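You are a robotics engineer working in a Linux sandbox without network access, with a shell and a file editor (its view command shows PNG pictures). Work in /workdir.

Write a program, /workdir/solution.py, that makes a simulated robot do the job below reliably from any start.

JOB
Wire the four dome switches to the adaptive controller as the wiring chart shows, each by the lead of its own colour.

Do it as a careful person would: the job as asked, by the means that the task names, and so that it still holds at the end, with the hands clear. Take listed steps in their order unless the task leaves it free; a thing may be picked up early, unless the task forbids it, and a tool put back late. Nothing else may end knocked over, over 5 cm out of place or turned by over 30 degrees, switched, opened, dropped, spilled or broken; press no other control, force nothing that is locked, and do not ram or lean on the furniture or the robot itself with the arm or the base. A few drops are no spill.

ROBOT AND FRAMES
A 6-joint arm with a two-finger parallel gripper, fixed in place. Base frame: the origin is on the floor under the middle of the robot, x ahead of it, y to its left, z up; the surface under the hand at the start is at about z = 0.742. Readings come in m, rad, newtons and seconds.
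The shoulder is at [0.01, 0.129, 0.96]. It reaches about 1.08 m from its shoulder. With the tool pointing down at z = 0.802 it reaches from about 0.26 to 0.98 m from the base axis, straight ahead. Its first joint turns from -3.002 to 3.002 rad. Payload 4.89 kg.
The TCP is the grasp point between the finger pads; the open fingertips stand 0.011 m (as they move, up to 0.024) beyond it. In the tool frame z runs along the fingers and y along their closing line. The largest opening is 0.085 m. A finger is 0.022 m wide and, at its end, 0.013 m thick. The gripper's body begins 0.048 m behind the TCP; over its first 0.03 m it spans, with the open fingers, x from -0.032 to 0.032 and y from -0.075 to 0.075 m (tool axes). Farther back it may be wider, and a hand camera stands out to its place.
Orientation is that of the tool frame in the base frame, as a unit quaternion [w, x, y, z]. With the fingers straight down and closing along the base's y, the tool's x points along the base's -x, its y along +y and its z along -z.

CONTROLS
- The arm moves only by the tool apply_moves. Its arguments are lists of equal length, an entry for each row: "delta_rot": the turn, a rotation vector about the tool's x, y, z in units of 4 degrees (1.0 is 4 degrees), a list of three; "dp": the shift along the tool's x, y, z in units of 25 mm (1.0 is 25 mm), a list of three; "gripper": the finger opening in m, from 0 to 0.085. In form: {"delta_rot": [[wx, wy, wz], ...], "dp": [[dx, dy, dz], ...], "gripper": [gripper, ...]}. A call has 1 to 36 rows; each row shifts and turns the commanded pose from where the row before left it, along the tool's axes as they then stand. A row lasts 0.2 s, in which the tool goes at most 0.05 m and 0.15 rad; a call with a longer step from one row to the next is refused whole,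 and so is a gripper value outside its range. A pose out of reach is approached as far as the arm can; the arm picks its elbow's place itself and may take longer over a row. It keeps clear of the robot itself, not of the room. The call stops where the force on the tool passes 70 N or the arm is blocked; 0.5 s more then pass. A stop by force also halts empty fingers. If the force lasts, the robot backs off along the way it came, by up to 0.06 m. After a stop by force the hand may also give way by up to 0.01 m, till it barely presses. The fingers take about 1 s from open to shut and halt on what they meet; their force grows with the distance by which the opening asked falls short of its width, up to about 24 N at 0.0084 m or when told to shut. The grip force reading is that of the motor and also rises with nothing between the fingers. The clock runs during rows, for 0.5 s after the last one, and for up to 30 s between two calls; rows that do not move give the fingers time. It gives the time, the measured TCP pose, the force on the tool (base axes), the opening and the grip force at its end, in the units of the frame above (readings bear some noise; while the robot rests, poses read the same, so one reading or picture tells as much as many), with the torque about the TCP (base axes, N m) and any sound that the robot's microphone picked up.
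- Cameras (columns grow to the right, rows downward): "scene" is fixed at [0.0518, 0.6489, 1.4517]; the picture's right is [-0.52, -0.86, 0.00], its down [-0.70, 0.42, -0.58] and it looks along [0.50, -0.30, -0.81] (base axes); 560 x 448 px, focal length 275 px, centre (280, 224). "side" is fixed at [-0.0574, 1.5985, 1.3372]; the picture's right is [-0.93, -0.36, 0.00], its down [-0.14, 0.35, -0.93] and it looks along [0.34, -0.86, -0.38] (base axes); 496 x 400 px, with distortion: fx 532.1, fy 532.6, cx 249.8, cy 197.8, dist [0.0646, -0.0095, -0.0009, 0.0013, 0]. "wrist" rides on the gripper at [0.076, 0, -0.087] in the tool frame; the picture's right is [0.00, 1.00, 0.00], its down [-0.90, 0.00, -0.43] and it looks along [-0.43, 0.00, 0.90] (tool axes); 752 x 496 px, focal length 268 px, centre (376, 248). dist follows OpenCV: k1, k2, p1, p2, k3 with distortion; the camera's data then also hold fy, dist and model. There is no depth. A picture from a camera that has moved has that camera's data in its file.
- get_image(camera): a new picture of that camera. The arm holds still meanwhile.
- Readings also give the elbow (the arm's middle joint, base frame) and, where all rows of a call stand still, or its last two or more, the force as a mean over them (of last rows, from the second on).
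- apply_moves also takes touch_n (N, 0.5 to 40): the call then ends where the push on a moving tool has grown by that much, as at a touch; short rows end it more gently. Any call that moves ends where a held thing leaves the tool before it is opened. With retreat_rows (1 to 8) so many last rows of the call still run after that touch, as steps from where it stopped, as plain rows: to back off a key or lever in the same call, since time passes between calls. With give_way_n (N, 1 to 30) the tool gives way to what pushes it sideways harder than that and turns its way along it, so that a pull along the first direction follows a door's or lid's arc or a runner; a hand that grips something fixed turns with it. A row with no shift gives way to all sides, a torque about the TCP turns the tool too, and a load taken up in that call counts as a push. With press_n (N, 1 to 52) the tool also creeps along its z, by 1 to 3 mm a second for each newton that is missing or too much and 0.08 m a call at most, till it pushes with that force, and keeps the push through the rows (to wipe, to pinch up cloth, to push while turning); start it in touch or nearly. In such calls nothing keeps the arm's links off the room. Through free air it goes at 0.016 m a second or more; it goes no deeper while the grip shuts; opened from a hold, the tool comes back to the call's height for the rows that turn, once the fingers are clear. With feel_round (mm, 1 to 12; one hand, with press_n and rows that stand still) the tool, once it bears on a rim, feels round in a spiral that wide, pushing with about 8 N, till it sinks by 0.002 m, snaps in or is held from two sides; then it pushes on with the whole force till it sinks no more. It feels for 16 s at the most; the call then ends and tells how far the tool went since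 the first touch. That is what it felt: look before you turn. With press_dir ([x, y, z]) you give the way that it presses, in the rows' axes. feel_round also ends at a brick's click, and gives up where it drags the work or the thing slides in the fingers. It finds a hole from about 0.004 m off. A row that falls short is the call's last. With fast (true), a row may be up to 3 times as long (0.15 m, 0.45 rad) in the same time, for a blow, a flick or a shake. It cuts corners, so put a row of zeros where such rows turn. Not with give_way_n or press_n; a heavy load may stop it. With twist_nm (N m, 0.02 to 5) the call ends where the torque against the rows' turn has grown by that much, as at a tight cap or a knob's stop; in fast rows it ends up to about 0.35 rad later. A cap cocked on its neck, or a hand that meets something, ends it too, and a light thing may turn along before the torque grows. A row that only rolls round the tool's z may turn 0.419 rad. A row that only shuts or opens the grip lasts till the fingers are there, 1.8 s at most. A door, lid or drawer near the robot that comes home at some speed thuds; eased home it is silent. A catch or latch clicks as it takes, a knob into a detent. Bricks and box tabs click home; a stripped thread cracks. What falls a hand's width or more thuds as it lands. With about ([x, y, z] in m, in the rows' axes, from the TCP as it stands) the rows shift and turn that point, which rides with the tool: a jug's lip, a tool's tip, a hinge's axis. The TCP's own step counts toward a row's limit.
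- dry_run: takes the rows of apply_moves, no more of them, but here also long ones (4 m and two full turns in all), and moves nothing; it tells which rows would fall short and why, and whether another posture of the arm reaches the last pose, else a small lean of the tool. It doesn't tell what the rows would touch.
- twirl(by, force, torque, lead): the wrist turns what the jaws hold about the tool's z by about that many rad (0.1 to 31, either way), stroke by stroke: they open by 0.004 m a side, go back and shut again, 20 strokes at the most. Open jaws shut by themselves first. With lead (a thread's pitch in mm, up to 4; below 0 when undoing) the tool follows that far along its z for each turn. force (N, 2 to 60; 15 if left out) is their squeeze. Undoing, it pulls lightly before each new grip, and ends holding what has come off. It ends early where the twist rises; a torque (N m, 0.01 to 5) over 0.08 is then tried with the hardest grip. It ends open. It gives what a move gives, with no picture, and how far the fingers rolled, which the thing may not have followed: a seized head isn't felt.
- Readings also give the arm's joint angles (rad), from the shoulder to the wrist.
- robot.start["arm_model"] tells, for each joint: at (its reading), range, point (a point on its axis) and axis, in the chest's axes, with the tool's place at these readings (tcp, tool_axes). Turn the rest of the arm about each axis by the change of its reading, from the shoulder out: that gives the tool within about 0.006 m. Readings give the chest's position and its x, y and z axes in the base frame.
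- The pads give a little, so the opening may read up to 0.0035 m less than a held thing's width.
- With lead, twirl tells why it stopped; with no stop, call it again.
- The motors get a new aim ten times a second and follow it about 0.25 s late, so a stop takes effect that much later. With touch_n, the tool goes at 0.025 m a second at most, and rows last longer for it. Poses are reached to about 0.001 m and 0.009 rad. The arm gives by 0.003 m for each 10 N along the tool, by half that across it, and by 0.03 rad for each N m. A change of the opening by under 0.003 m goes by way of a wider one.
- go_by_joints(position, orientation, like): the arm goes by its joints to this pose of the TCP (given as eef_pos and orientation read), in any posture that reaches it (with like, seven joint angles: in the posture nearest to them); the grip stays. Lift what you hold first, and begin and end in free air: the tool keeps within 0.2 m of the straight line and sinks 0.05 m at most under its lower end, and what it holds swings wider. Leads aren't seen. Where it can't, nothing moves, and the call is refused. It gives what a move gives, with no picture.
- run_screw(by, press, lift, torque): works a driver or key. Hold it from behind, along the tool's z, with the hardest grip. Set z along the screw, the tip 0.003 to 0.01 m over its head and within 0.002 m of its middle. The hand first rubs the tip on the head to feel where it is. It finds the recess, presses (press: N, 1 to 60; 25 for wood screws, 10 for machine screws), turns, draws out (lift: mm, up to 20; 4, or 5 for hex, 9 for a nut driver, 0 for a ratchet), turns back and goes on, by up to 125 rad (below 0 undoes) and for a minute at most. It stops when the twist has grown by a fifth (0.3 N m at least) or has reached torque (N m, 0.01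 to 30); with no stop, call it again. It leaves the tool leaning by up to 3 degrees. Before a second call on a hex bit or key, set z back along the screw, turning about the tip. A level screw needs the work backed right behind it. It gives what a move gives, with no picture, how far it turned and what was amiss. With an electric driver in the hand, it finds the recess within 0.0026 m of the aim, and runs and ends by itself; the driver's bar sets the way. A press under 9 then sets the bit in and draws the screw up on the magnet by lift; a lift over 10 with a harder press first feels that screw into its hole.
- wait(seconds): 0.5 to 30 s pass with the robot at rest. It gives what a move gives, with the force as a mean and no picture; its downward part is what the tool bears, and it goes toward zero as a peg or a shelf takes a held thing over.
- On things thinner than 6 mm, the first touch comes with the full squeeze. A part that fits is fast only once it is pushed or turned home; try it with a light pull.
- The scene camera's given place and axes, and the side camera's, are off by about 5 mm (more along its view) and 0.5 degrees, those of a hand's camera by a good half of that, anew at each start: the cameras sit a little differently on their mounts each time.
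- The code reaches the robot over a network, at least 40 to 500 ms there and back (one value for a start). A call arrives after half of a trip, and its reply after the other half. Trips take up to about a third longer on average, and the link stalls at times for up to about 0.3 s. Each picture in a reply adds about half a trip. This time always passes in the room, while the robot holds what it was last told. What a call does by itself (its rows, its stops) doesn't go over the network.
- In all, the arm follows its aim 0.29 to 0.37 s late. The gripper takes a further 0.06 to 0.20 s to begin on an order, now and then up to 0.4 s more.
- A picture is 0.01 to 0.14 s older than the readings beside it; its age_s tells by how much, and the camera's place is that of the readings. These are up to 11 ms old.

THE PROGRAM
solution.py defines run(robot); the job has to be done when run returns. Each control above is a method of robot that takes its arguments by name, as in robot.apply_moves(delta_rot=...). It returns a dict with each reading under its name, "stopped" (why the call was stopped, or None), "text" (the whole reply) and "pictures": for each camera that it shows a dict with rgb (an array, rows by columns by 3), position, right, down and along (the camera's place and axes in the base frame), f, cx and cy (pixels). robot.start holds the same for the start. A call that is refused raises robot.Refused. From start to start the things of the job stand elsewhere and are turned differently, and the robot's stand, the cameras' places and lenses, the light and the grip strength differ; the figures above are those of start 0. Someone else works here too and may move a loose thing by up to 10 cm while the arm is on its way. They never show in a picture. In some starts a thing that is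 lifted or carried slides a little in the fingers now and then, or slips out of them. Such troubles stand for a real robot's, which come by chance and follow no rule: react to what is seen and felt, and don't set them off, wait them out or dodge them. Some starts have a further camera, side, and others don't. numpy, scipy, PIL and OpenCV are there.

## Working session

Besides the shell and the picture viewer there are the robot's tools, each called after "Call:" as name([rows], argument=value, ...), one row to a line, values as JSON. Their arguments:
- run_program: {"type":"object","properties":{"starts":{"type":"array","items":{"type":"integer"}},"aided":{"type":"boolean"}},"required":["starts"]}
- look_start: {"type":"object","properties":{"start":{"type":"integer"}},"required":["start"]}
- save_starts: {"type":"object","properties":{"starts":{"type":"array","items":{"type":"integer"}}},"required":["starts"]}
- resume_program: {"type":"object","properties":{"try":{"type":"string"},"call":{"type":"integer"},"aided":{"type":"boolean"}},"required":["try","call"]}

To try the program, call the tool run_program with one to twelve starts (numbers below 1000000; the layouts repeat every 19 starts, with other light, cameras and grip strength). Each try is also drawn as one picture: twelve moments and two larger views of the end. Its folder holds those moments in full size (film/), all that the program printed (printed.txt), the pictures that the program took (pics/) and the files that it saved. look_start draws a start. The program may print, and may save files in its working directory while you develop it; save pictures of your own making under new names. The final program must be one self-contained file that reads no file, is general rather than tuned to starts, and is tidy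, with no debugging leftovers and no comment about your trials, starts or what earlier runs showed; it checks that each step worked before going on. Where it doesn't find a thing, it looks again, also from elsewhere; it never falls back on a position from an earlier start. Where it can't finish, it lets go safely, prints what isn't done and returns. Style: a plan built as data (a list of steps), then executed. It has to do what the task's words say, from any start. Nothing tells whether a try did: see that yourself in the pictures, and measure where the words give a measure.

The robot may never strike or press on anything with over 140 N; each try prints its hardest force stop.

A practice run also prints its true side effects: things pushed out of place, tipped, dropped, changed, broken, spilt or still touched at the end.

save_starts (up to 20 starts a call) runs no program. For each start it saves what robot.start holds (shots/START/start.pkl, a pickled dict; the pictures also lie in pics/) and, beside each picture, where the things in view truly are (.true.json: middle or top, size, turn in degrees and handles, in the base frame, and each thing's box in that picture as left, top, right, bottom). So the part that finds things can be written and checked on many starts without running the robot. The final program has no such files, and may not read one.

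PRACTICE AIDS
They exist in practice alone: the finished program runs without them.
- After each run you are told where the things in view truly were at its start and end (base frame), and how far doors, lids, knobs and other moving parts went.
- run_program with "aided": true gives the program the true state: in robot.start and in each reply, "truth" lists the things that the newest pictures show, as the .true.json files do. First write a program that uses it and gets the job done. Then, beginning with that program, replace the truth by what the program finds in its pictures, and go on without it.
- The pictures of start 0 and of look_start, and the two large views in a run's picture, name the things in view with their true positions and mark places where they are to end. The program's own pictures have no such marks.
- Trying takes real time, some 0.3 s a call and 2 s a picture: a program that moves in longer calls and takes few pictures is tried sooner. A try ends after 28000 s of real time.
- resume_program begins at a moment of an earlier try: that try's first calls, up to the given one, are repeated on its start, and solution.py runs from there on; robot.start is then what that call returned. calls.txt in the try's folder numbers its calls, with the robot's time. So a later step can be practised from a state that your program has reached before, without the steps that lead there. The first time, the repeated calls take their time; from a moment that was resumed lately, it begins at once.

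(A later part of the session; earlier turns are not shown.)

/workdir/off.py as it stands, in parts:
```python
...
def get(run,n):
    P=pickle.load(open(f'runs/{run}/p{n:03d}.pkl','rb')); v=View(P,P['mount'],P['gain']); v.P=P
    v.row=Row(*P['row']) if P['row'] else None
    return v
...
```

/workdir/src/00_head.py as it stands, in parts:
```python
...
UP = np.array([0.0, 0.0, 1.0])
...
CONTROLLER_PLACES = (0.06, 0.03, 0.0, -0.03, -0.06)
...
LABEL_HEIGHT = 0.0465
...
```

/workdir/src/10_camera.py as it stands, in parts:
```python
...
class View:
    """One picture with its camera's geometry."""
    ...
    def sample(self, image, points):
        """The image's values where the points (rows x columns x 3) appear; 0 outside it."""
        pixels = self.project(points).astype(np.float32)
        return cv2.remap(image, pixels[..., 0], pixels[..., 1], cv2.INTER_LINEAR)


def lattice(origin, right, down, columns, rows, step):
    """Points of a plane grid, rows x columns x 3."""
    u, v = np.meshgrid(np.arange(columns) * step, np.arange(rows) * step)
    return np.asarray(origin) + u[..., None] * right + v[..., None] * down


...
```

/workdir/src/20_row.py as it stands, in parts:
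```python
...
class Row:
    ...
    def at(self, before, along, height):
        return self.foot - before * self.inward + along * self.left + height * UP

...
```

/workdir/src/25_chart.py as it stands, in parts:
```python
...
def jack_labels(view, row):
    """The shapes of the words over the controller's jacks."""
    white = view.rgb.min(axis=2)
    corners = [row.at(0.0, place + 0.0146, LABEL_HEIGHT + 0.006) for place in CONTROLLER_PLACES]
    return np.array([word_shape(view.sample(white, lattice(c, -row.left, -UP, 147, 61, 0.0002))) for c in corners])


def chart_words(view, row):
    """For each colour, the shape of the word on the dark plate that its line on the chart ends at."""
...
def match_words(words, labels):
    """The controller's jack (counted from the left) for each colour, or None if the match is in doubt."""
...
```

View /workdir/v/m.png

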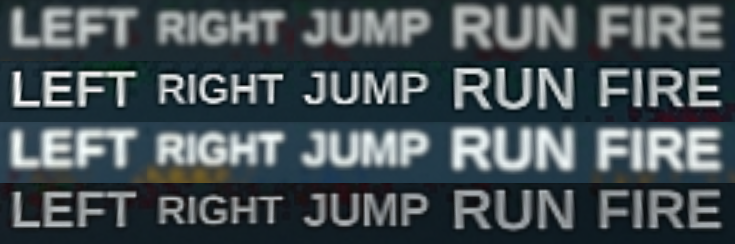

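```bash
cd /workdir && ls -la . src runs && cat src/00_head.py src/10_camera.py src/20_row.py
```

```text
.:
total 88
drwxr-xr-x  8 agent agent  4096 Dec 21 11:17 .
drwxr-xr-x 22 root  root   4096 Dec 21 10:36 ..
-rw-r--r--  1 agent agent  2252 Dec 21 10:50 base.py
-rw-r--r--  1 agent agent  2060 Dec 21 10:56 cal0.py
-rw-r--r--  1 agent agent   843 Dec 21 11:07 col0.py
-rw-r--r--  1 agent agent  1380 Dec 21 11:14 dev.py
-rw-r--r--  1 agent agent  1169 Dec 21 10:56 geo.py
-rw-r--r--  1 agent agent     0 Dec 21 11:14 log.txt
-rw-r--r--  1 agent agent   903 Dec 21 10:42 mont.py
-rw-r--r--  1 agent agent   389 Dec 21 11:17 off.py
drwxr-xr-x  2 agent agent  4096 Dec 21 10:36 pics
drwxr-xr-x 12 agent agent  4096 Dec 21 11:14 runs
drwxr-xr-x 61 agent agent  4096 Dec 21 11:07 shots
-rw-r--r--  1 agent agent 18999 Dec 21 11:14 solution.py
drwxr-xr-x  2 agent agent  4096 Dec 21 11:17 src
drwxr-xr-x  3 agent agent  4096 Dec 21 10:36 start0
-rw-r--r--  1 agent agent   814 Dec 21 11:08 t_row.py
-rw-r--r--  1 agent agent   121 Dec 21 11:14 try1.py
drwxr-xr-x  2 agent agent  4096 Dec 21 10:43 v

runs:
total 48
drwxr-xr-x 12 agent agent 4096 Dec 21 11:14 .
drwxr-xr-x  8 agent agent 4096 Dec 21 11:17 ..
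drwxr-xr-x  4 agent agent 4096 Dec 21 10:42 002_start0
drwxr-xr-x  4 agent agent 4096 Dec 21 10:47 003_start0
drwxr-xr-x  4 agent agent 4096 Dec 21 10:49 004_start0
drwxr-xr-x  4 agent agent 4096 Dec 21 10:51 005_start0
drwxr-xr-x  4 agent agent 4096 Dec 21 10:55 006_start0
drwxr-xr-x  4 agent agent 4096 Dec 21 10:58 007_start0
drwxr-xr-x  4 agent agent 4096 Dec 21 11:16 010_start3
drwxr-xr-x  4 agent agent 4096 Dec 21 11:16 010_start30
drwxr-xr-x  4 agent agent 4096 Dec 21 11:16 010_start6
drwxr-xr-x  4 agent agent 4096 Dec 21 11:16 010_start7

src:
total 40
drwxr-xr-x 2 agent agent 4096 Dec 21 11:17 .
drwxr-xr-x 8 agent agent 4096 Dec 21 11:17 ..
-rw-r--r-- 1 agent agent 1009 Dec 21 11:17 00_head.py
-rw-r--r-- 1 agent agent 3198 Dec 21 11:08 10_camera.py
-rw-r--r-- 1 agent agent 4632 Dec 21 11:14 20_row.py
-rw-r--r-- 1 agent agent 3528 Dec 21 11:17 25_chart.py
-rw-r--r-- 1 agent agent 5063 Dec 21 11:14 50_arm.py
-rw-r--r-- 1 agent agent 3618 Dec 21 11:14 60_job.py
"""Wires the four dome switches to the adaptive controller as the wiring chart shows."""
from dataclasses import dataclass
from functools import cached_property
from itertools import combinations

import cv2
import numpy as np
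from scipy.optimize import least_squares, linear_sum_assignment
from scipy.spatial.transform import Rotation

COLOURS = ("red", "yellow", "green", "blue")
UP = np.array([0.0, 0.0, 1.0])
BENCH_Z = 0.742
BENCH_TINT = np.array([0.81, 0.93, 1.0])

# The row of boxes (m). Places along it count from the controller's middle, to the left.
SWITCH_PLACES = (0.192, 0.122, -0.122, -0.192)
CONTROLLER_PLACES = (0.06, 0.03, 0.0, -0.03, -0.06)
JACK_PLACES = SWITCH_PLACES + CONTROLLER_PLACES
ROW_HALF_LENGTH = 0.224
JACK_HEIGHT = 0.032
LABEL_HEIGHT = 0.0465
DOME_HEIGHT = 0.054
DOME_SETBACK = 0.031

# The arm (m).
SHOULDER = np.array([0.06, 0.0, 0.96])
ARM_REACH = 0.80
WRIST_SIDE, WRIST_LINK, TOOL_LENGTH = 0.134, 0.10, 0.242
TOOL_DOWN = np.diag([-1.0, 1.0, -1.0])
TRAVEL_Z = BENCH_Z + 0.095


# ---------------------------------------------------------------- pictures

def unit(v):
    return np.asarray(v, float) / np.linalg.norm(v)


def heading(yaw):
    return np.array([np.cos(yaw), np.sin(yaw), 0.0])


def wrap(angle):
    return (angle + np.pi) % (2 * np.pi) - np.pi


def colour_scores(rgb):
    """Maps from 0 to 1 of how strongly each pixel has each lead's colour; grey, bench and shadow give 0."""
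    r, g, b = (rgb[..., i] for i in range(3))
    level = rgb.max(axis=-1) + 40.0
    excess = {"red": np.minimum(r - 2 * g + b, r - b) / 0.36,
              "yellow": np.minimum(1.5 * g - b - 0.5 * r, r - b) / 0.22,
              "green": (g - np.maximum(r, b)) / 0.20,
              "blue": np.minimum(b - 1.7 * g + 0.7 * r, b - g) / 0.20}
    return {c: np.clip((e / level - 0.1) / 0.8, 0, 1).astype(np.float32) for c, e in excess.items()}


class View:
    """One picture with its camera's geometry."""

    def __init__(self, picture, mount=None, gain=1.0):
        self.picture = picture
        self.rgb = np.asarray(picture["rgb"], np.float32) * np.float32(gain)
        self.f, self.centre = float(picture["f"]), np.array([picture["cx"], picture["cy"]], float)
        self.given_place = np.array(picture["position"], float)
        self.given_axes = np.stack([picture["right"], picture["down"], picture["along"]], axis=1).astype(float)
        self.remount(np.zeros(6) if mount is None else mount)

    def remount(self, mount):
        """Applies the shift and turn by which the camera sits off its given place."""
        self.place = self.given_place + self.given_axes @ mount[:3]
        self.axes = self.given_axes @ Rotation.from_rotvec(mount[3:]).as_matrix()

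    @cached_property
    def colours(self):
        return colour_scores(self.rgb)

    @cached_property
    def grey(self):
        return self.rgb.mean(axis=2)

    def depth(self, points):
        return (np.asarray(points) - self.place) @ self.axes[:, 2]

    def project(self, points):
        local = (np.asarray(points) - self.place) @ self.axes
        return self.centre + self.f * local[..., :2] / np.maximum(local[..., 2:], 1e-3)

    def ray(self, pixel):
        return self.axes @ np.append((np.asarray(pixel) - self.centre) / self.f, 1.0)

    def sample(self, image, points):
        """The image's values where the points (rows x columns x 3) appear; 0 outside it."""
        pixels = self.project(points).astype(np.float32)
        return cv2.remap(image, pixels[..., 0], pixels[..., 1], cv2.INTER_LINEAR)


def lattice(origin, right, down, columns, rows, step):
    """Points of a plane grid, rows x columns x 3."""
    u, v = np.meshgrid(np.arange(columns) * step, np.arange(rows) * step)
    return np.asarray(origin) + u[..., None] * right + v[..., None] * down


def peak(score):
    """The highest value of a map, and its column and row to a fraction of a cell."""
    _, best, _, (u, v) = cv2.minMaxLoc(score)
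    if not (0 < u < score.shape[1] - 1 and 0 < v < score.shape[0] - 1):
        return -1.0, u, v
    du, dv = (0.5 * (a - c) / min(a - 2 * best + c, -1e-9)
              for a, _, c in (score[v, u - 1:u + 2], score[v - 1:v + 2, u]))
    return best, u + du, v + dv


# ---------------------------------------------------------------- the row of boxes

@dataclass
class Row:
    """The row's front face: the foot of its middle, the heading into it, and its switches' colours from the left."""
    foot: np.ndarray
    yaw: float
    order: tuple

    @property
    def inward(self):
        return heading(self.yaw)

    @property
    def left(self):
        return heading(self.yaw + np.pi / 2)

    def at(self, before, along, height):
        return self.foot - before * self.inward + along * self.left + height * UP

    def before(self, points):
        return (self.foot - points) @ self.inward

    def along(self, points):
        return (points - self.foot) @ self.left

    def jack(self, place):
        return self.at(0.0, place, JACK_HEIGHT)


def find_row(view):
    """The row from its four domes, which stand on a line at known distances; None if they are not in view."""
    step, blobs = 0.002, []
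    points = lattice([-0.2, -1.1, BENCH_Z + DOME_HEIGHT], heading(0), heading(np.pi / 2), 650, 1100, step)
    disc = cv2.getStructuringElement(cv2.MORPH_ELLIPSE, (9, 9))
    for colour in COLOURS:
        mask = (view.sample(view.colours[colour], points) > 0.4).astype(np.uint8)
        mask = cv2.morphologyEx(cv2.morphologyEx(mask, cv2.MORPH_CLOSE, disc[2:-2, 2:-2]), cv2.MORPH_OPEN, disc)
        _, _, stats, middles = cv2.connectedComponentsWithStats(mask)
        blobs += [(colour, points[0, 0] + step * np.append(middle, 0.0))
                  for area, middle in zip(stats[1:, cv2.CC_STAT_AREA] * step ** 2, middles[1:]) if 0.0008 < area < 0.004]
    best, least = None, 0.012
    for first, last in combinations(blobs, 2):
        if first[0] == last[0] or abs(np.linalg.norm(first[1] - last[1]) - 2 * SWITCH_PLACES[0]) > 0.025:
            continue
        middle = (first[1] + last[1]) / 2
        if np.cross(middle, first[1] - middle)[2] < 0:
            first, last = last, first
        left = (first[1] - middle) / SWITCH_PLACES[0]
        domes = [min(blobs, key=lambda blob: np.linalg.norm(blob[1] - middle - place * left)) for place in SWITCH_PLACES]
        misfit = max(np.linalg.norm(dome[1] - middle - place * left) for dome, place in zip(domes, SWITCH_PLACES))
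        order = tuple(dome[0] for dome in domes)
        if misfit < least and len(set(order)) == 4:
            yaw = np.arctan2(-left[0], left[1])
            foot = np.mean([dome[1] for dome in domes], axis=0) - DOME_SETBACK * heading(yaw) - DOME_HEIGHT * UP
            best, least = Row(foot, yaw, order), misfit
    return best


def face_patch(view, row, middle, half_width, half_height, step):
    """An upright, square-on grey picture of a part of the front face."""
    corner = middle + half_width * row.left + half_height * UP
    columns, rows = (2 * round(half / step) + 1 for half in (half_width, half_height))
    return view.sample(view.grey, lattice(corner, -row.left, -UP, columns, rows, step))


def spot_jack(view, row, guess, ringed, radius):
    """The pixel of the jack within the radius of the guess, or None. It is a dark hole in a light ring or a light face."""
    step, half = 0.00025, 24
    distance = np.hypot(*np.mgrid[-half:half + 1, -half:half + 1]) * step
    light = (distance > 0.0022) & (distance < (0.005 if ringed else 1.0))
    model = cv2.GaussianBlur(light.astype(np.float32), (0, 0), 0.7 * view.depth(guess) / view.f / step)
    patch = face_patch(view, row, guess, radius + half * step, radius + half * step, step)
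    match, u, v = peak(cv2.matchTemplate(patch, model, cv2.TM_CCOEFF_NORMED))
    if match < 0.8:
        return None
    return view.project(guess + (radius - u * step) * row.left + (radius - v * step) * UP)


def fit_jacks(views, sightings, row):
    """The camera's mounting error, the row and its jacks' places that best explain the sightings (view, jack, pixel)."""
    def unpack(x):
        fitted = Row(row.foot + x[6:9], row.yaw + x[9], row.order)
        return x[:6], fitted, np.array([fitted.jack(place) for place in JACK_PLACES]) + x[10:].reshape(-1, 3)

    def misfit(x):
        mount, _, jacks = unpack(x)
        for view in views:
            view.remount(mount)
        seen = [(view.project(jacks[jack]) - pixel) / 0.2 for view, jack, pixel in sightings]
        return np.concatenate(seen + [x / spread])

    spread = np.repeat([0.003, 0.005, 0.02, 0.02, 0.0007], [3, 3, 3, 1, 3 * len(JACK_PLACES)])
    result = least_squares(misfit, np.zeros(len(spread)), x_scale=spread, loss="soft_l1", f_scale=2.0)
    error = 0.2 * np.abs(misfit(result.x)[:2 * len(sightings)]).mean()
    return *unpack(result.x), error
```

```bash
cd /workdir && cat src/25_chart.py src/50_arm.py src/60_job.py dev.py try1.py off.py mont.py
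```

```text
# ---------------------------------------------------------------- the wiring chart

def word_shape(patch):
    """The light lettering on a dark patch, cut out and brought to one size and contrast."""
    dark, light = np.percentile(patch, [15, 97])
    ink = np.clip((patch - dark) / max(light - dark, 1.0), 0, 1).astype(np.float32)
    rows = np.flatnonzero((ink > 0.5).mean(axis=1) > 0.12)
    columns = np.flatnonzero((ink > 0.5).mean(axis=0) > 0.08)
    if len(rows) < 5 or len(columns) < 20:
        return np.zeros(72 * 20)
    word = cv2.resize(ink[rows[0]:rows[-1] + 1, columns[0]:columns[-1] + 1], (72, 20), interpolation=cv2.INTER_AREA)
    word = cv2.GaussianBlur(word, (0, 0), 1.2) - cv2.GaussianBlur(word, (0, 0), 6.0)
    return unit(word.ravel() - word.mean() + 1e-9)


def jack_labels(view, row):
    """The shapes of the words over the controller's jacks."""
    white = view.rgb.min(axis=2)
    corners = [row.at(0.0, place + 0.0146, LABEL_HEIGHT + 0.006) for place in CONTROLLER_PLACES]
    return np.array([word_shape(view.sample(white, lattice(c, -row.left, -UP, 147, 61, 0.0002))) for c in corners])


def chart_words(view, row):
    """For each colour, the shape of the word on the dark plate that its line on the chart ends at."""
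    slope = unit(0.6 * row.inward + 0.8 * UP)
    points = lattice(row.at(-0.15, 0.4, 0.0) + 0.36 * slope, -row.left, -slope, 800, 400, 0.001)
    grey = view.sample(view.grey, points)
    colours = {colour: view.sample(view.colours[colour], points) for colour in COLOURS}
    paper = cv2.morphologyEx(grey, cv2.MORPH_CLOSE, np.ones((61, 61), np.uint8))
    outlines, _ = cv2.findContours((grey < 0.62 * paper).astype(np.uint8), cv2.RETR_LIST, cv2.CHAIN_APPROX_NONE)
    size, words = np.float32([[0, 0], [220, 0], [220, 80], [0, 80]]), {}
    for outline in outlines:
        solid = cv2.drawContours(np.zeros(grey.shape, np.uint8), [outline], 0, 1, cv2.FILLED)
        if not 1500 < cv2.countNonZero(solid) < 9000:
            continue
        solid = cv2.morphologyEx(solid, cv2.MORPH_OPEN, np.ones((21, 5), np.uint8))
        cells = np.argwhere(solid)[:, ::-1]
        if len(cells) < 1500:
            continue
        corners = np.float32([cells[np.argmax(cells @ way)] for way in ((-1, -1), (1, -1), (1, 1), (-1, 1))])
        width, height = np.linalg.norm(corners[[1, 3]] - corners[0], axis=1)
        if not 1.8 * height < width < 4.2 * height or cv2.contourArea(corners) < 0.85 * len(cells):
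            continue
        u, v = np.int32((corners[0] + corners[3]) / 2)
        strength = {colour: image[v - 4:v + 5, max(u - 22, 0):max(u - 5, 1)].mean() for colour, image in colours.items()}
        colour = max(strength, key=strength.get)
        if strength[colour] > 0.25:
            plate = cv2.warpPerspective(grey, cv2.getPerspectiveTransform(corners, size), (220, 80))
            words[colour] = word_shape(plate[8:-8, 6:-6])
    return words


def match_words(words, labels):
    """The controller's jack (counted from the left) for each colour, or None if the match is in doubt."""
    if len(words) < len(COLOURS):
        return None
    likeness = np.array([labels @ words[colour] for colour in COLOURS])
    _, jacks = linear_sum_assignment(likeness, maximize=True)
    ranked = np.sort(likeness, axis=1)
    log("chart", jacks, np.round(ranked[:, -1], 2), np.round(ranked[:, -2], 2))
    if (likeness[range(len(COLOURS)), jacks] < np.maximum(ranked[:, -2] + 0.1, 0.45)).any():
        return None
    return dict(zip(COLOURS, jacks.tolist()))


# ---------------------------------------------------------------- the arm

class Trouble(Exception):
    """A step did not work; the text says what was seen or felt."""


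@dataclass
class Pose:
    """A place of the TCP. Yaw heads the side facing away from the camera; pitch and roll swing the fingers ahead and left."""
    place: np.ndarray
    yaw: float
    pitch: float = 0.0
    roll: float = 0.0

    @property
    def axes(self):
        return Rotation.from_euler("ZXY", [self.yaw, self.roll, -self.pitch]).as_matrix() @ TOOL_DOWN

    @property
    def angles(self):
        return np.array([self.yaw, self.pitch, self.roll])

    def shifted(self, by):
        return Pose(self.place + by, self.yaw, self.pitch, self.roll)

    def at_height(self, z):
        return self.shifted((z - self.place[2]) * UP)


def pose_from(place, axes, near_yaw):
    yaw, roll, pitch = Rotation.from_matrix(axes @ TOOL_DOWN).as_euler("ZXY")
    return Pose(np.array(place, float), near_yaw + wrap(yaw - near_yaw), -pitch, roll)


def arm_bearing(point):
    """The first joint's angle with the wrist at this point, and how far out the wrist then is."""
    offset = (point - SHOULDER)[:2]
    out = np.sqrt(max(offset @ offset - WRIST_SIDE ** 2, 1e-6))
    return np.arctan2(offset[1], offset[0]) - np.arctan2(WRIST_SIDE, out), out


def in_reach(pose):
    along = pose.axes[:, 2]
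    wrist = pose.place - TOOL_LENGTH * along
    bearing, out = arm_bearing(wrist)
    link = unit([-along[2], along @ heading(bearing)])
    return np.linalg.norm([out, wrist[2] - SHOULDER[2]] - WRIST_LINK * link) < ARM_REACH


def usable_yaw(yaw, point):
    """The same heading, counted so that the last joint stays within its range."""
    bearing = arm_bearing(point)[0]
    return bearing + np.clip(wrap(yaw - bearing), -2.98, 2.98)


class Arm:
    """Moves by absolute poses. The robot takes steps from its own aim, so that aim is tracked here."""

    def __init__(self, robot):
        self.robot, self.opening, self.heard = robot, 0.085, []
        self.aim = Pose(np.zeros(3), 0.0)
        self.note(robot.start)
        self.aim = self.pose

    def note(self, reply):
        w, x, y, z = reply["orientation"]
        self.pose = pose_from(reply["eef_pos"], Rotation.from_quat([x, y, z, w]).as_matrix(), self.aim.yaw)
        self.force = np.array(reply.get("mean force") or reply["wrist_force"], float)
        self.width = reply["gripper_width"]
        self.heard += [line for line in reply["text"].splitlines() if line.startswith("heard")]

    def move(self, *poses, step=0.04, turn=0.14, opening=None, rest=1, **guards):
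        """Goes through the poses on straight lines. Returns why it stopped early, or None."""
        self.opening = self.opening if opening is None else opening
        path = [self.aim]
        for goal in poses:
            last = path[-1]
            shift, swing = goal.place - last.place, goal.angles - last.angles
            count = int(max(np.linalg.norm(shift) / step, np.abs(swing).sum() / turn)) + 1
            path += [Pose(last.place + shift * k / count, *(last.angles + swing * k / count)) for k in range(1, count + 1)]
        path += [path[-1]] * rest
        for first in range(0, len(path) - 1, 36):
            part = path[first:first + 37]
            pairs = [(a.axes, b.axes, b.place - a.place) for a, b in zip(part, part[1:])]
            reply = self.robot.apply_moves(
                delta_rot=[(Rotation.from_matrix(a.T @ b).as_rotvec() / np.radians(4)).tolist() for a, b, _ in pairs],
                dp=[(a.T @ shift / 0.025).tolist() for a, _, shift in pairs],
                gripper=[float(self.opening)] * len(pairs), **guards)
            self.note(reply)
            if reply["stopped"] or "press_n" in guards:
                self.aim = self.pose
                return reply["stopped"]
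            self.aim = part[-1]
        return None

    def settle(self, goal, within=0.0005, tries=3, step=0.02):
        """Goes to a pose in free air and takes out what error the readings then show."""
        self.move(goal, step=step)
        for _ in range(tries):
            if np.linalg.norm(self.pose.place - goal.place) < within and np.abs(self.pose.angles - goal.angles).max() < 0.012:
                return
            self.aim = self.pose
            self.move(goal, step=step)

    def travel(self, goal, opening=None, step=0.04):
        """Goes to a pose by way of the height at which the hand clears everything on the bench."""
        way = [pose.at_height(TRAVEL_Z) for pose in (self.aim, goal) if pose.place[2] < TRAVEL_Z - 0.001]
        if opening is not None and self.aim.place[2] < TRAVEL_Z - 0.001:
            self.move(way.pop(0), step=step, rest=0)
        stopped = self.move(*way, goal, step=step, opening=opening, rest=2)
        if stopped or np.linalg.norm(self.pose.place - goal.place) > 0.01:
            self.aim = self.pose
            raise Trouble(f"the hand did not get to {np.round(goal.place, 3)}")

    def grip(self, opening):
        self.move(opening=opening, rest=3)


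# ---------------------------------------------------------------- the job

# Hand poses before the row: (before, along, height, yaw, pitch).
JACK_VIEWS = ((0.055, 0.0, 0.12, 0.0, 0.3), (0.03, 0.0, 0.085, 0.0, 0.85), (0.06, -0.11, 0.08, 0.7, 0.4),
              (0.07, -0.11, 0.06, -0.5, 0.6), (0.03, -0.155, 0.085, 0.0, 0.0), (0.06, 0.10, 0.08, -0.7, 0.4),
              (0.07, 0.11, 0.06, 0.5, 0.6), (0.03, 0.155, 0.085, 0.0, 0.25))
CHART_VIEWS = ((0.02, 0.0, 0.26, 0.0, 1.0), (0.02, -0.08, 0.30, 0.0, 0.9), (0.02, 0.08, 0.22, 0.0, 1.1))
LEAD_VIEWS = ((0.058, 0.02, 0.257, 0.0, -0.25), (0.06, -0.13, 0.23, 0.0, -0.2), (0.06, 0.15, 0.23, 0.0, -0.1))


class Job:
    """What is known of the bench, and the steps of the plan."""

    def __init__(self, robot):
        self.robot, self.arm = robot, Arm(robot)
        self.mount, self.gain = np.zeros(6), 1.0
        self.row = self.jacks = None

    def look(self, camera="wrist"):
        picture = self.robot.get_image(camera=camera)["pictures"][camera]
        return View(picture, self.mount, self.gain) if camera == "wrist" else View(picture)

    def look_from(self, before, along, height, yaw, pitch):
        pose = Pose(self.row.at(before, along, height), self.row.yaw + yaw, pitch)
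        while not in_reach(pose):
            pose = pose.shifted(-0.01 * heading(arm_bearing(pose.place)[0]))
        self.arm.travel(pose, opening=0.085)
        return self.look()

    def locate_row(self):
        pictures = self.robot.start["pictures"]
        self.row = find_row(View(pictures["wrist"])) or find_row(View(pictures["scene"]))
        for bearing in (0.9, 0.5, 0.0, -0.6):
            if self.row is None:
                self.arm.travel(Pose(0.6 * heading(bearing) + (BENCH_Z + 0.36) * UP, 0.0, 0.2))
                self.row = find_row(self.look()) or find_row(self.look("scene"))
        if self.row is None:
            raise Trouble("the row of switches is not in view")
        for before, height, pitch in ((0.03, 0.26, 0.1), (0.06, 0.32, 0.3), (0.02, 0.20, 0.3)):
            view = self.look_from(before, 0.0, height, 0.0, pitch)
            bench = lattice(self.row.at(0.01, 0.2, 0.0), -self.row.left, -self.row.inward, 80, 25, 0.005)
            seen = np.median(view.sample(np.float32(view.picture["rgb"]), bench), axis=(0, 1))
            self.gain = BENCH_TINT * seen.max() / np.maximum(seen, 1.0)
            row = find_row(View(view.picture, gain=self.gain))
            if row is not None:
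                self.row = row
                return
        raise Trouble("the hand camera does not show the four domes")

    def measure_jacks(self):
        views, sightings, radius = [], [], 0.012
        self.jacks = np.array([self.row.jack(place) for place in JACK_PLACES])
        for stand in JACK_VIEWS:
            views.append(self.look_from(*stand))
            for jack, place in enumerate(JACK_PLACES):
                pixel = spot_jack(views[-1], self.row, self.jacks[jack], place in CONTROLLER_PLACES, radius)
                if pixel is not None:
                    sightings.append((views[-1], jack, pixel))
            if len(sightings) >= 5:
                self.mount, self.row, self.jacks, error = fit_jacks(views, sightings, self.row)
                radius = 0.006
        self.face_views = views
        counts = np.bincount([jack for _, jack, _ in sightings], minlength=len(JACK_PLACES))
        log("jacks", counts, round(error, 2), np.round(self.mount, 4), np.round(self.row.foot, 4), round(self.row.yaw, 4))
        if counts.min() < 2 or error > 0.6:
            raise Trouble("the jacks could not be measured")


import pickle as _pk, time as _tm
_LOG = open("log.txt", "w")
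def log(*a):
    print(*a, file=_LOG, flush=True)
class _Spy:
    def __init__(s, robot):
        s.r, s.start, s.Refused, s.n, s.job, s.truth = robot, robot.start, robot.Refused, 0, None, None
    def __getattr__(s, k):
        return getattr(s.r, k)
    def apply_moves(s, **kw):
        r = s.r.apply_moves(**kw); s.n += 1
        g = {k: v for k, v in kw.items() if k not in ("dp", "delta_rot", "gripper")}
        log(f"  #{s.n} t={r['clock']} rows={len(kw['dp'])} {g or ''} p={r['eef_pos']} F={r.get('mean force') or r['wrist_force']} w={r['gripper_width']}",
            (r["stopped"] or "")[:90], [l for l in r["text"].splitlines() if l.startswith("heard")] or "")
        return r
    def get_image(s, **kw):
        r = s.r.get_image(**kw); s.n += 1; s.truth = r.get("truth")
        P = dict(r["pictures"][kw["camera"]]); j = s.job
        P.update(truth=s.truth, mount=j.mount, gain=j.gain, pose=(j.arm.pose.place, j.arm.pose.angles), width=j.arm.width,
                 row=None if j.row is None else (j.row.foot, j.row.yaw, j.row.order), tapes=getattr(j, "tapes", None))
        _pk.dump(P, open(f"p{s.n:03d}.pkl", "wb"))
        log(f"  #{s.n} picture")
        return r
_init = Job.__init__
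def _spy_init(self, robot):
    spy = _Spy(robot); spy.job = self; _init(self, spy)
Job.__init__ = _spy_init
def run(robot):
    j=Job(robot); j.locate_row(); j.measure_jacks()
    for s in CHART_VIEWS+LEAD_VIEWS: j.look_from(*s)
import pickle,glob,re,sys
exec(''.join(open(f).read() for f in sorted(glob.glob('src/*.py'))))
from PIL import Image
log=print
def get(run,n):
    P=pickle.load(open(f'runs/{run}/p{n:03d}.pkl','rb')); v=View(P,P['mount'],P['gain']); v.P=P
    v.row=Row(*P['row']) if P['row'] else None
    return v
def pics(run): return sorted(int(f[-7:-4]) for f in glob.glob(f'runs/{run}/p[0-9]*.pkl'))
import sys,pickle,numpy as np,cv2
from PIL import Image
# mont.py out cols scale [x0,y0,x1,y1] files...
out,cols,sc=sys.argv[1],int(sys.argv[2]),float(sys.argv[3]); fs=sys.argv[4:]; crop=None
if fs[0].count(',')==3: crop=[int(v) for v in fs[0].split(',')]; fs=fs[1:]
ims=[]
for f in fs:
    im=pickle.load(open(f,'rb'))['rgb'] if f.endswith('pkl') else np.array(Image.open(f).convert('RGB'))
    if crop: im=im[crop[1]:crop[3],crop[0]:crop[2]]
    im=cv2.resize(np.ascontiguousarray(im),None,fx=sc,fy=sc,interpolation=cv2.INTER_CUBIC if sc>1 else cv2.INTER_AREA)
    cv2.putText(im,f.split('/')[-1][:-4],(3,13),0,0.45,(255,0,255),1)
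    ims.append(im)
W=max(i.shape[1] for i in ims);H=max(i.shape[0] for i in ims)
M=np.zeros((H*((len(ims)+cols-1)//cols),W*cols,3),np.uint8)
for j,i in enumerate(ims): M[(j//cols)*H:(j//cols)*H+i.shape[0],(j%cols)*W:(j%cols)*W+i.shape[1]]=i
Image.fromarray(M).save(out)
```

```bash
cd /workdir && python3 mont.py v/m.png 2 1 runs/010_start6/p033.pkl runs/010_start7/p033.pkl runs/010_start3/p035.pkl runs/010_start30/p037.pkl; cat runs/010_start6/log.txt | cut -c1-200 | tail -22; python3 - <<'E'
exec(open('off.py').read())
v=get('010_start6',33)
for t in v.P['truth']: print(t)
E
```

```text
  #17 t=43.0 rows=11  p=[0.463, 0.6746, 0.8223] F=[0.18, 0.12, 0.18] w=0.0849  
  #18 picture
  #19 t=45.9 rows=1  p=[0.4637, 0.6749, 0.8377] F=[-0.4, -0.1, 0.4] w=0.0849  
  #20 t=49.6 rows=13  p=[0.4532, 0.6842, 0.802] F=[0.02, 0.22, -0.08] w=0.0849  
  #21 picture
  #22 t=52.8 rows=1  p=[0.4537, 0.6852, 0.8362] F=[0.4, -0.6, 0.4] w=0.0849  
  #23 t=55.9 rows=10  p=[0.4928, 0.7289, 0.8269] F=[0.06, -0.33, 0.01] w=0.0849  
  #24 picture
jacks [5 5 5 5 6 8 8 8 7] 0.08 [ 0.0036  0.0025 -0.0051 -0.0012  0.002  -0.0017] [0.5237 0.5748 0.7418] -0.0003
  #25 t=59.1 rows=1  p=[0.4926, 0.7299, 0.8365] F=[0.4, -0.3, 0.1] w=0.0849  
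  #26 t=61.8 rows=8  p=[0.5018, 0.5752, 1.0032] F=[-0.3, -0.85, 1.17] w=0.0849  
  #27 picture
  #28 t=65.1 rows=5  p=[0.5035, 0.4944, 1.0413] F=[-0.08, -0.36, -0.01] w=0.0849  
  #29 picture
  #30 t=68.4 rows=7  p=[0.5043, 0.6529, 0.9627] F=[0.05, 0.85, 0.34] w=0.0849  
  #31 picture
  #32 t=72.6 rows=12  p=[0.4659, 0.5949, 0.9992] F=[-0.83, -0.27, 0.31] w=0.0849  
  #33 picture
  #34 t=75.7 rows=6  p=[0.463, 0.4462, 0.9724] F=[-0.04, -0.56, -0.29] w=0.0849  
  #35 picture
  #36 t=79.3 rows=9  p=[0.4617, 0.7249, 0.9721] F=[-0.13, 0.63, 0.3] w=0.0849  
  #37 picture
{'name': 'green lead', 'centre': [0.321, 0.508, 0.744], 'corners': [[0.313, 0.679, 0.748], [0.328, 0.338, 0.748], [0.328, 0.338, 0.748], [0.313, 0.679, 0.748]], 'top_z': 0.748}
{'name': 'green plug', 'centre': [0.312, 0.702, 0.748], 'size': [0.012, 0.012, 0.05], 'yaw': -83.0, 'tilt': 90, 'foot_top_z': [0.742, 0.754]}
{'name': 'green plug', 'centre': [0.329, 0.315, 0.748], 'size': [0.012, 0.012, 0.05], 'yaw': -90.0, 'tilt': 90, 'foot_top_z': [0.742, 0.754]}
{'name': 'red lead', 'centre': [0.425, 0.655, 0.744], 'corners': [[0.425, 0.826, 0.748], [0.423, 0.484, 0.748], [0.423, 0.484, 0.748], [0.425, 0.826, 0.748]], 'top_z': 0.748}
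{'name': 'red plug', 'centre': [0.426, 0.849, 0.748], 'size': [0.012, 0.012, 0.05], 'yaw': -101.0, 'tilt': 90, 'foot_top_z': [0.742, 0.754]}
{'name': 'red plug', 'centre': [0.423, 0.461, 0.748], 'size': [0.012, 0.012, 0.05], 'yaw': -86.0, 'tilt': 90, 'foot_top_z': [0.742, 0.754]}
{'name': 'blue lead', 'centre': [0.495, 0.611, 0.744], 'corners': [[0.491, 0.782, 0.748], [0.497, 0.441, 0.748], [0.497, 0.441, 0.748], [0.491, 0.782, 0.748]], 'top_z': 0.748}
{'name': 'blue plug', 'centre': [0.49, 0.805, 0.748], 'size': [0.012, 0.012, 0.05], 'yaw': -104.0, 'tilt': 90, 'foot_top_z': [0.742, 0.754]}
{'name': 'blue plug', 'centre': [0.498, 0.418, 0.748], 'size': [0.012, 0.012, 0.05], 'yaw': -75.0, 'tilt': 90, 'foot_top_z': [0.742, 0.754]}
{'name': 'yellow lead', 'centre': [0.453, 0.492, 0.744], 'corners': [[0.416, 0.325, 0.748], [0.416, 0.325, 0.748], [0.489, 0.659, 0.748], [0.489, 0.659, 0.748]], 'top_z': 0.748}
{'name': 'yellow plug', 'centre': [0.494, 0.682, 0.748], 'size': [0.012, 0.012, 0.05], 'yaw': -103.0, 'tilt': 90, 'foot_top_z': [0.742, 0.754]}
{'name': 'yellow plug', 'centre': [0.411, 0.303, 0.748], 'size': [0.012, 0.012, 0.05], 'yaw': -68.0, 'tilt': 90, 'foot_top_z': [0.742, 0.754]}
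{'name': 'wiring chart', 'centre': [0.747, 0.632, 0.875], 'size': [0.42, 0.193, 0.265], 'yaw': -99.0, 'tilt': 0, 'foot_top_z': [0.742, 1.007]}
{'name': 'green arcade button', 'centre': [0.514, 0.891, 0.759], 'size': [0.033, 0.033, 0.033], 'yaw': 90.0, 'tilt': 0, 'foot_top_z': [0.742, 0.775]}
{'name': 'white arcade button', 'centre': [0.577, 0.891, 0.759], 'size': [0.027, 0.027, 0.033], 'yaw': 90.0, 'tilt': 0, 'foot_top_z': [0.742, 0.775]}
{'name': 'encoder roller', 'centre': [0.556, 0.248, 0.76], 'size': [0.021, 0.021, 0.044], 'yaw': -90.0, 'tilt': 90, 'foot_top_z': [0.749, 0.771]}
```

View /workdir/v/m.png

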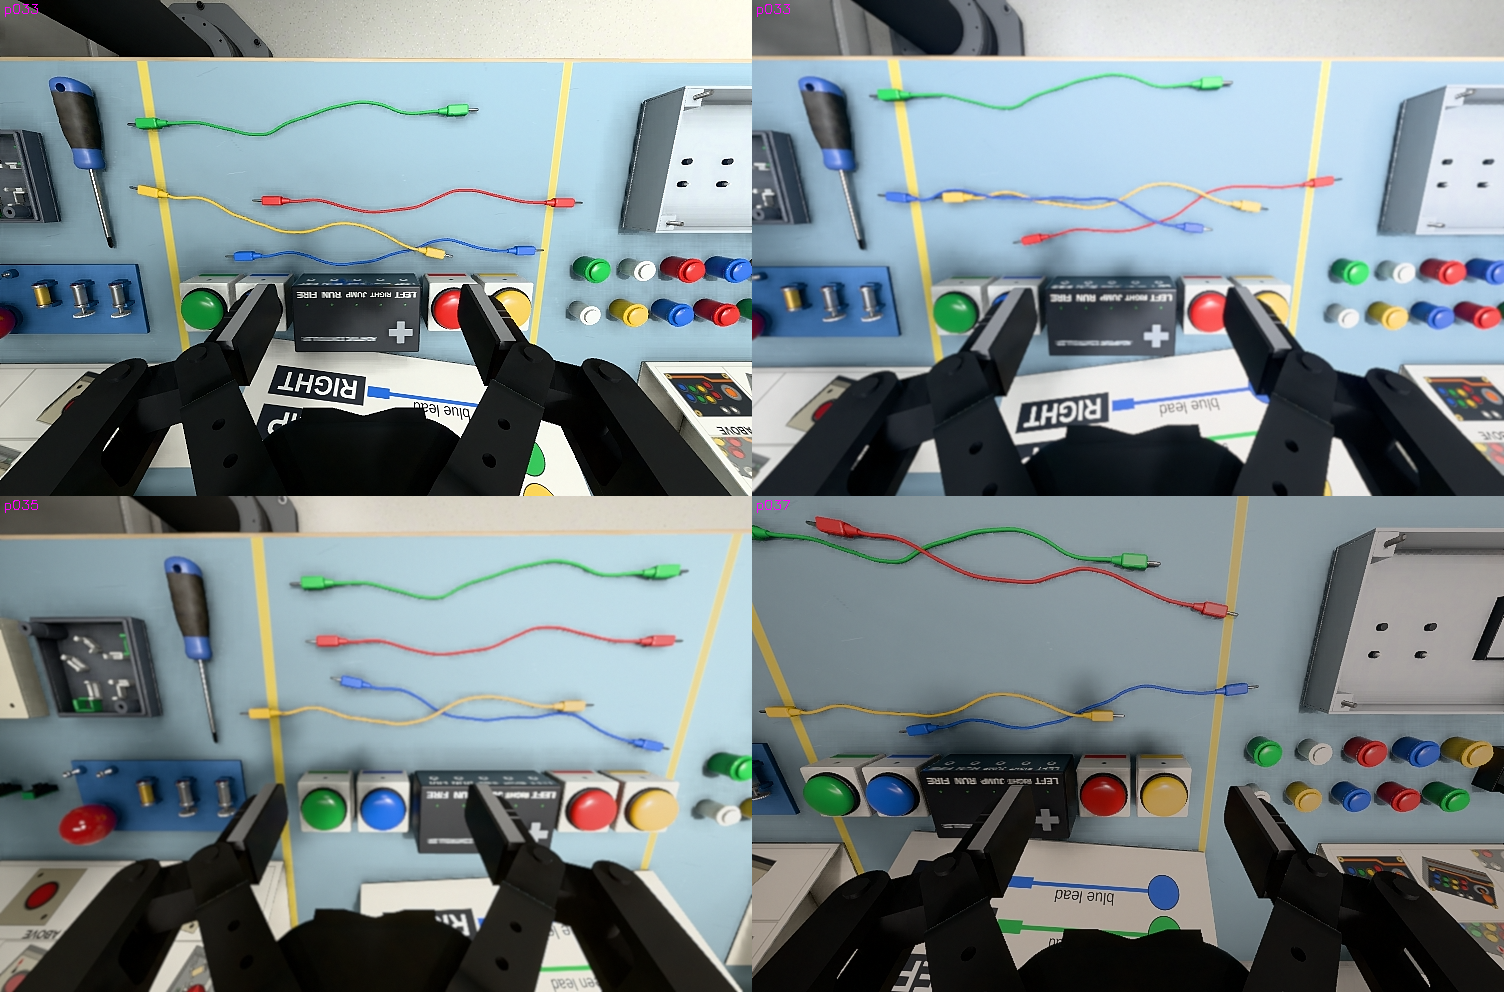

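```bash
cd /workdir && cat > t_lab.py <<'E'
exec(open('off.py').read())
ims=[]
for r in ('010_start3','010_start6','010_start7','010_start30'):
    last=get(r,37); row=last.row
    for n in (6,):
        v=get(r,n); v=View(v.P,last.P['mount'],last.P['gain'])
        white=v.rgb.min(axis=2)
        im=v.sample(white,lattice(row.at(0,0.08,LABEL_HEIGHT+0.008),-row.left,-UP,801,81,0.0002))
        im=cv2.cvtColor(np.clip(im,0,255).astype(np.uint8),cv2.COLOR_GRAY2RGB)
        for p in CONTROLLER_PLACES:
            for s in (-1,1):
                u=int((0.08-p+s*0.0146)/0.0002); im[:,u]=(255,0,0)
        ims.append(im)
Image.fromarray(cv2.resize(np.vstack(ims),None,fx=1.8,fy=1.8)).save('v/m.png')
E
python3 t_lab.py
```

```text
(no output)
```

View /workdir/v/m.png

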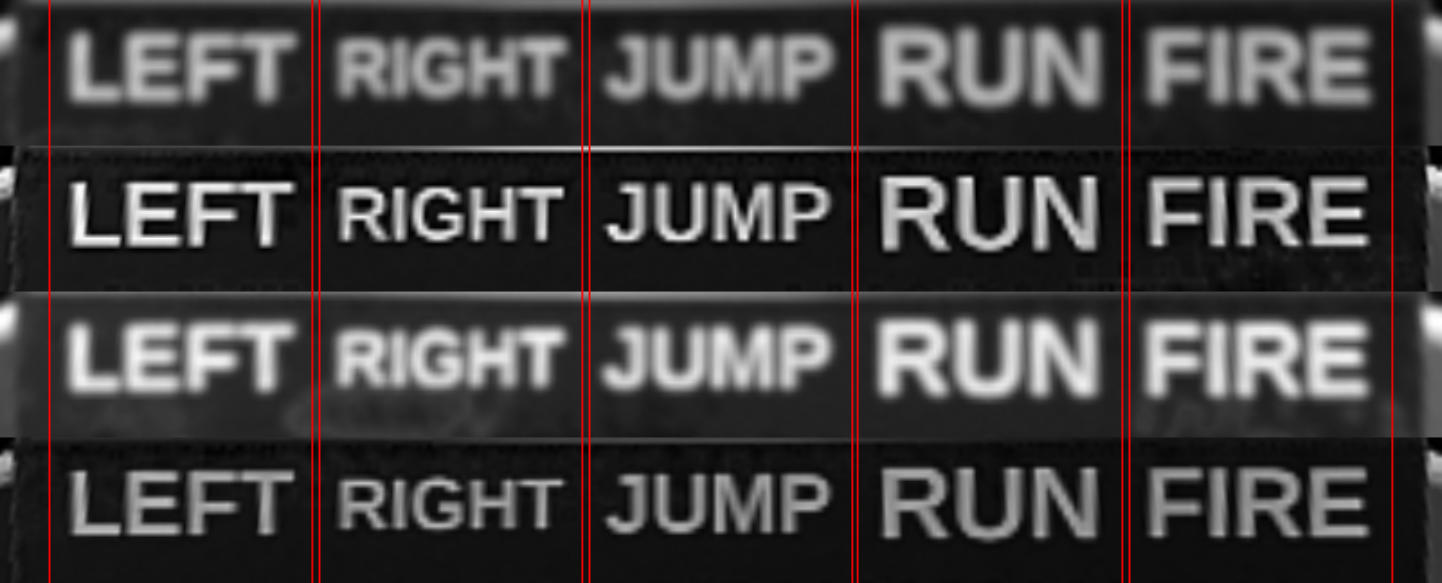

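```bash
cd /workdir && cat > t_lab.py <<'E'
exec(open('off.py').read())
ims=[]
def show(w): 
    w=w.reshape(20,72); return np.clip(128+w*2000,0,255).astype(np.uint8)
for r in ('010_start3','010_start6','010_start7','010_start30'):
    last=get(r,37); row=last.row
    v=View(get(r,6).P,last.P['mount'],last.P['gain'])
    L=jack_labels(v,row)
    ims.append(np.hstack([show(l) for l in L]))
    for n in (27,29,31):
        W=chart_words(get(r,n),row); print(r,n,list(W),match_words(W,L))
        ims.append(np.hstack([show(W.get(c,np.zeros(1440))) for c in ('yellow','blue','green','x','red')]))
Image.fromarray(cv2.resize(np.vstack(ims),None,fx=3,fy=3)).save('v/m.png')
E
python3 t_lab.py
```

```text
chart [4 0 2 1] [0.96 0.94 0.94 0.9 ] [0.14 0.14 0.03 0.27]
010_start3 27 ['blue', 'green', 'yellow', 'red'] {'red': 4, 'yellow': 0, 'green': 2, 'blue': 1}
chart [4 0 2 1] [0.96 0.95 0.92 0.9 ] [0.14 0.13 0.02 0.26]
010_start3 29 ['blue', 'yellow', 'green', 'red'] {'red': 4, 'yellow': 0, 'green': 2, 'blue': 1}
chart [4 0 2 1] [0.97 0.97 0.94 0.89] [0.11 0.21 0.02 0.28]
010_start3 31 ['blue', 'green', 'yellow', 'red'] {'red': 4, 'yellow': 0, 'green': 2, 'blue': 1}
chart [4 0 2 1] [0.97 0.91 0.97 0.93] [0.14 0.13 0.   0.29]
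010_start6 27 ['blue', 'green', 'yellow', 'red'] {'red': 4, 'yellow': 0, 'green': 2, 'blue': 1}
chart [4 0 2 1] [0.98 0.97 0.92 0.95] [ 0.17  0.17 -0.01  0.27]
010_start6 29 ['blue', 'green', 'yellow', 'red'] {'red': 4, 'yellow': 0, 'green': 2, 'blue': 1}
chart [4 0 2 1] [0.95 0.93 0.96 0.91] [ 0.12  0.14 -0.    0.31]
010_start6 31 ['blue', 'green', 'yellow', 'red'] {'red': 4, 'yellow': 0, 'green': 2, 'blue': 1}
chart [4 0 2 1] [0.97 0.96 0.95 0.89] [0.13 0.16 0.   0.22]
010_start7 27 ['blue', 'green', 'yellow', 'red'] {'red': 4, 'yellow': 0, 'green': 2, 'blue': 1}
chart [4 0 2 1] [0.97 0.95 0.92 0.87] [ 0.1   0.11 -0.    0.23]
010_start7 29 ['blue', 'green', 'yellow', 'red'] {'red': 4, 'yellow': 0, 'green': 2, 'blue': 1}
chart [4 0 2 1] [0.96 0.96 0.91 0.85] [0.11 0.12 0.   0.26]
010_start7 31 ['blue', 'green', 'yellow', 'red'] {'red': 4, 'yellow': 0, 'green': 2, 'blue': 1}
chart [4 0 2 3] [0.97 0.98 0.97 0.24] [0.21 0.03 0.05 0.24]
010_start30 27 ['blue', 'green', 'yellow', 'red'] None
chart [4 0 2 3] [0.98 0.98 0.97 0.25] [0.19 0.03 0.05 0.24]
010_start30 29 ['blue', 'green', 'yellow', 'red'] None
chart [4 0 2 1] [0.97 0.96 0.97 0.24] [0.17 0.04 0.05 0.23]
010_start30 31 ['blue', 'green', 'yellow', 'red'] None
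```

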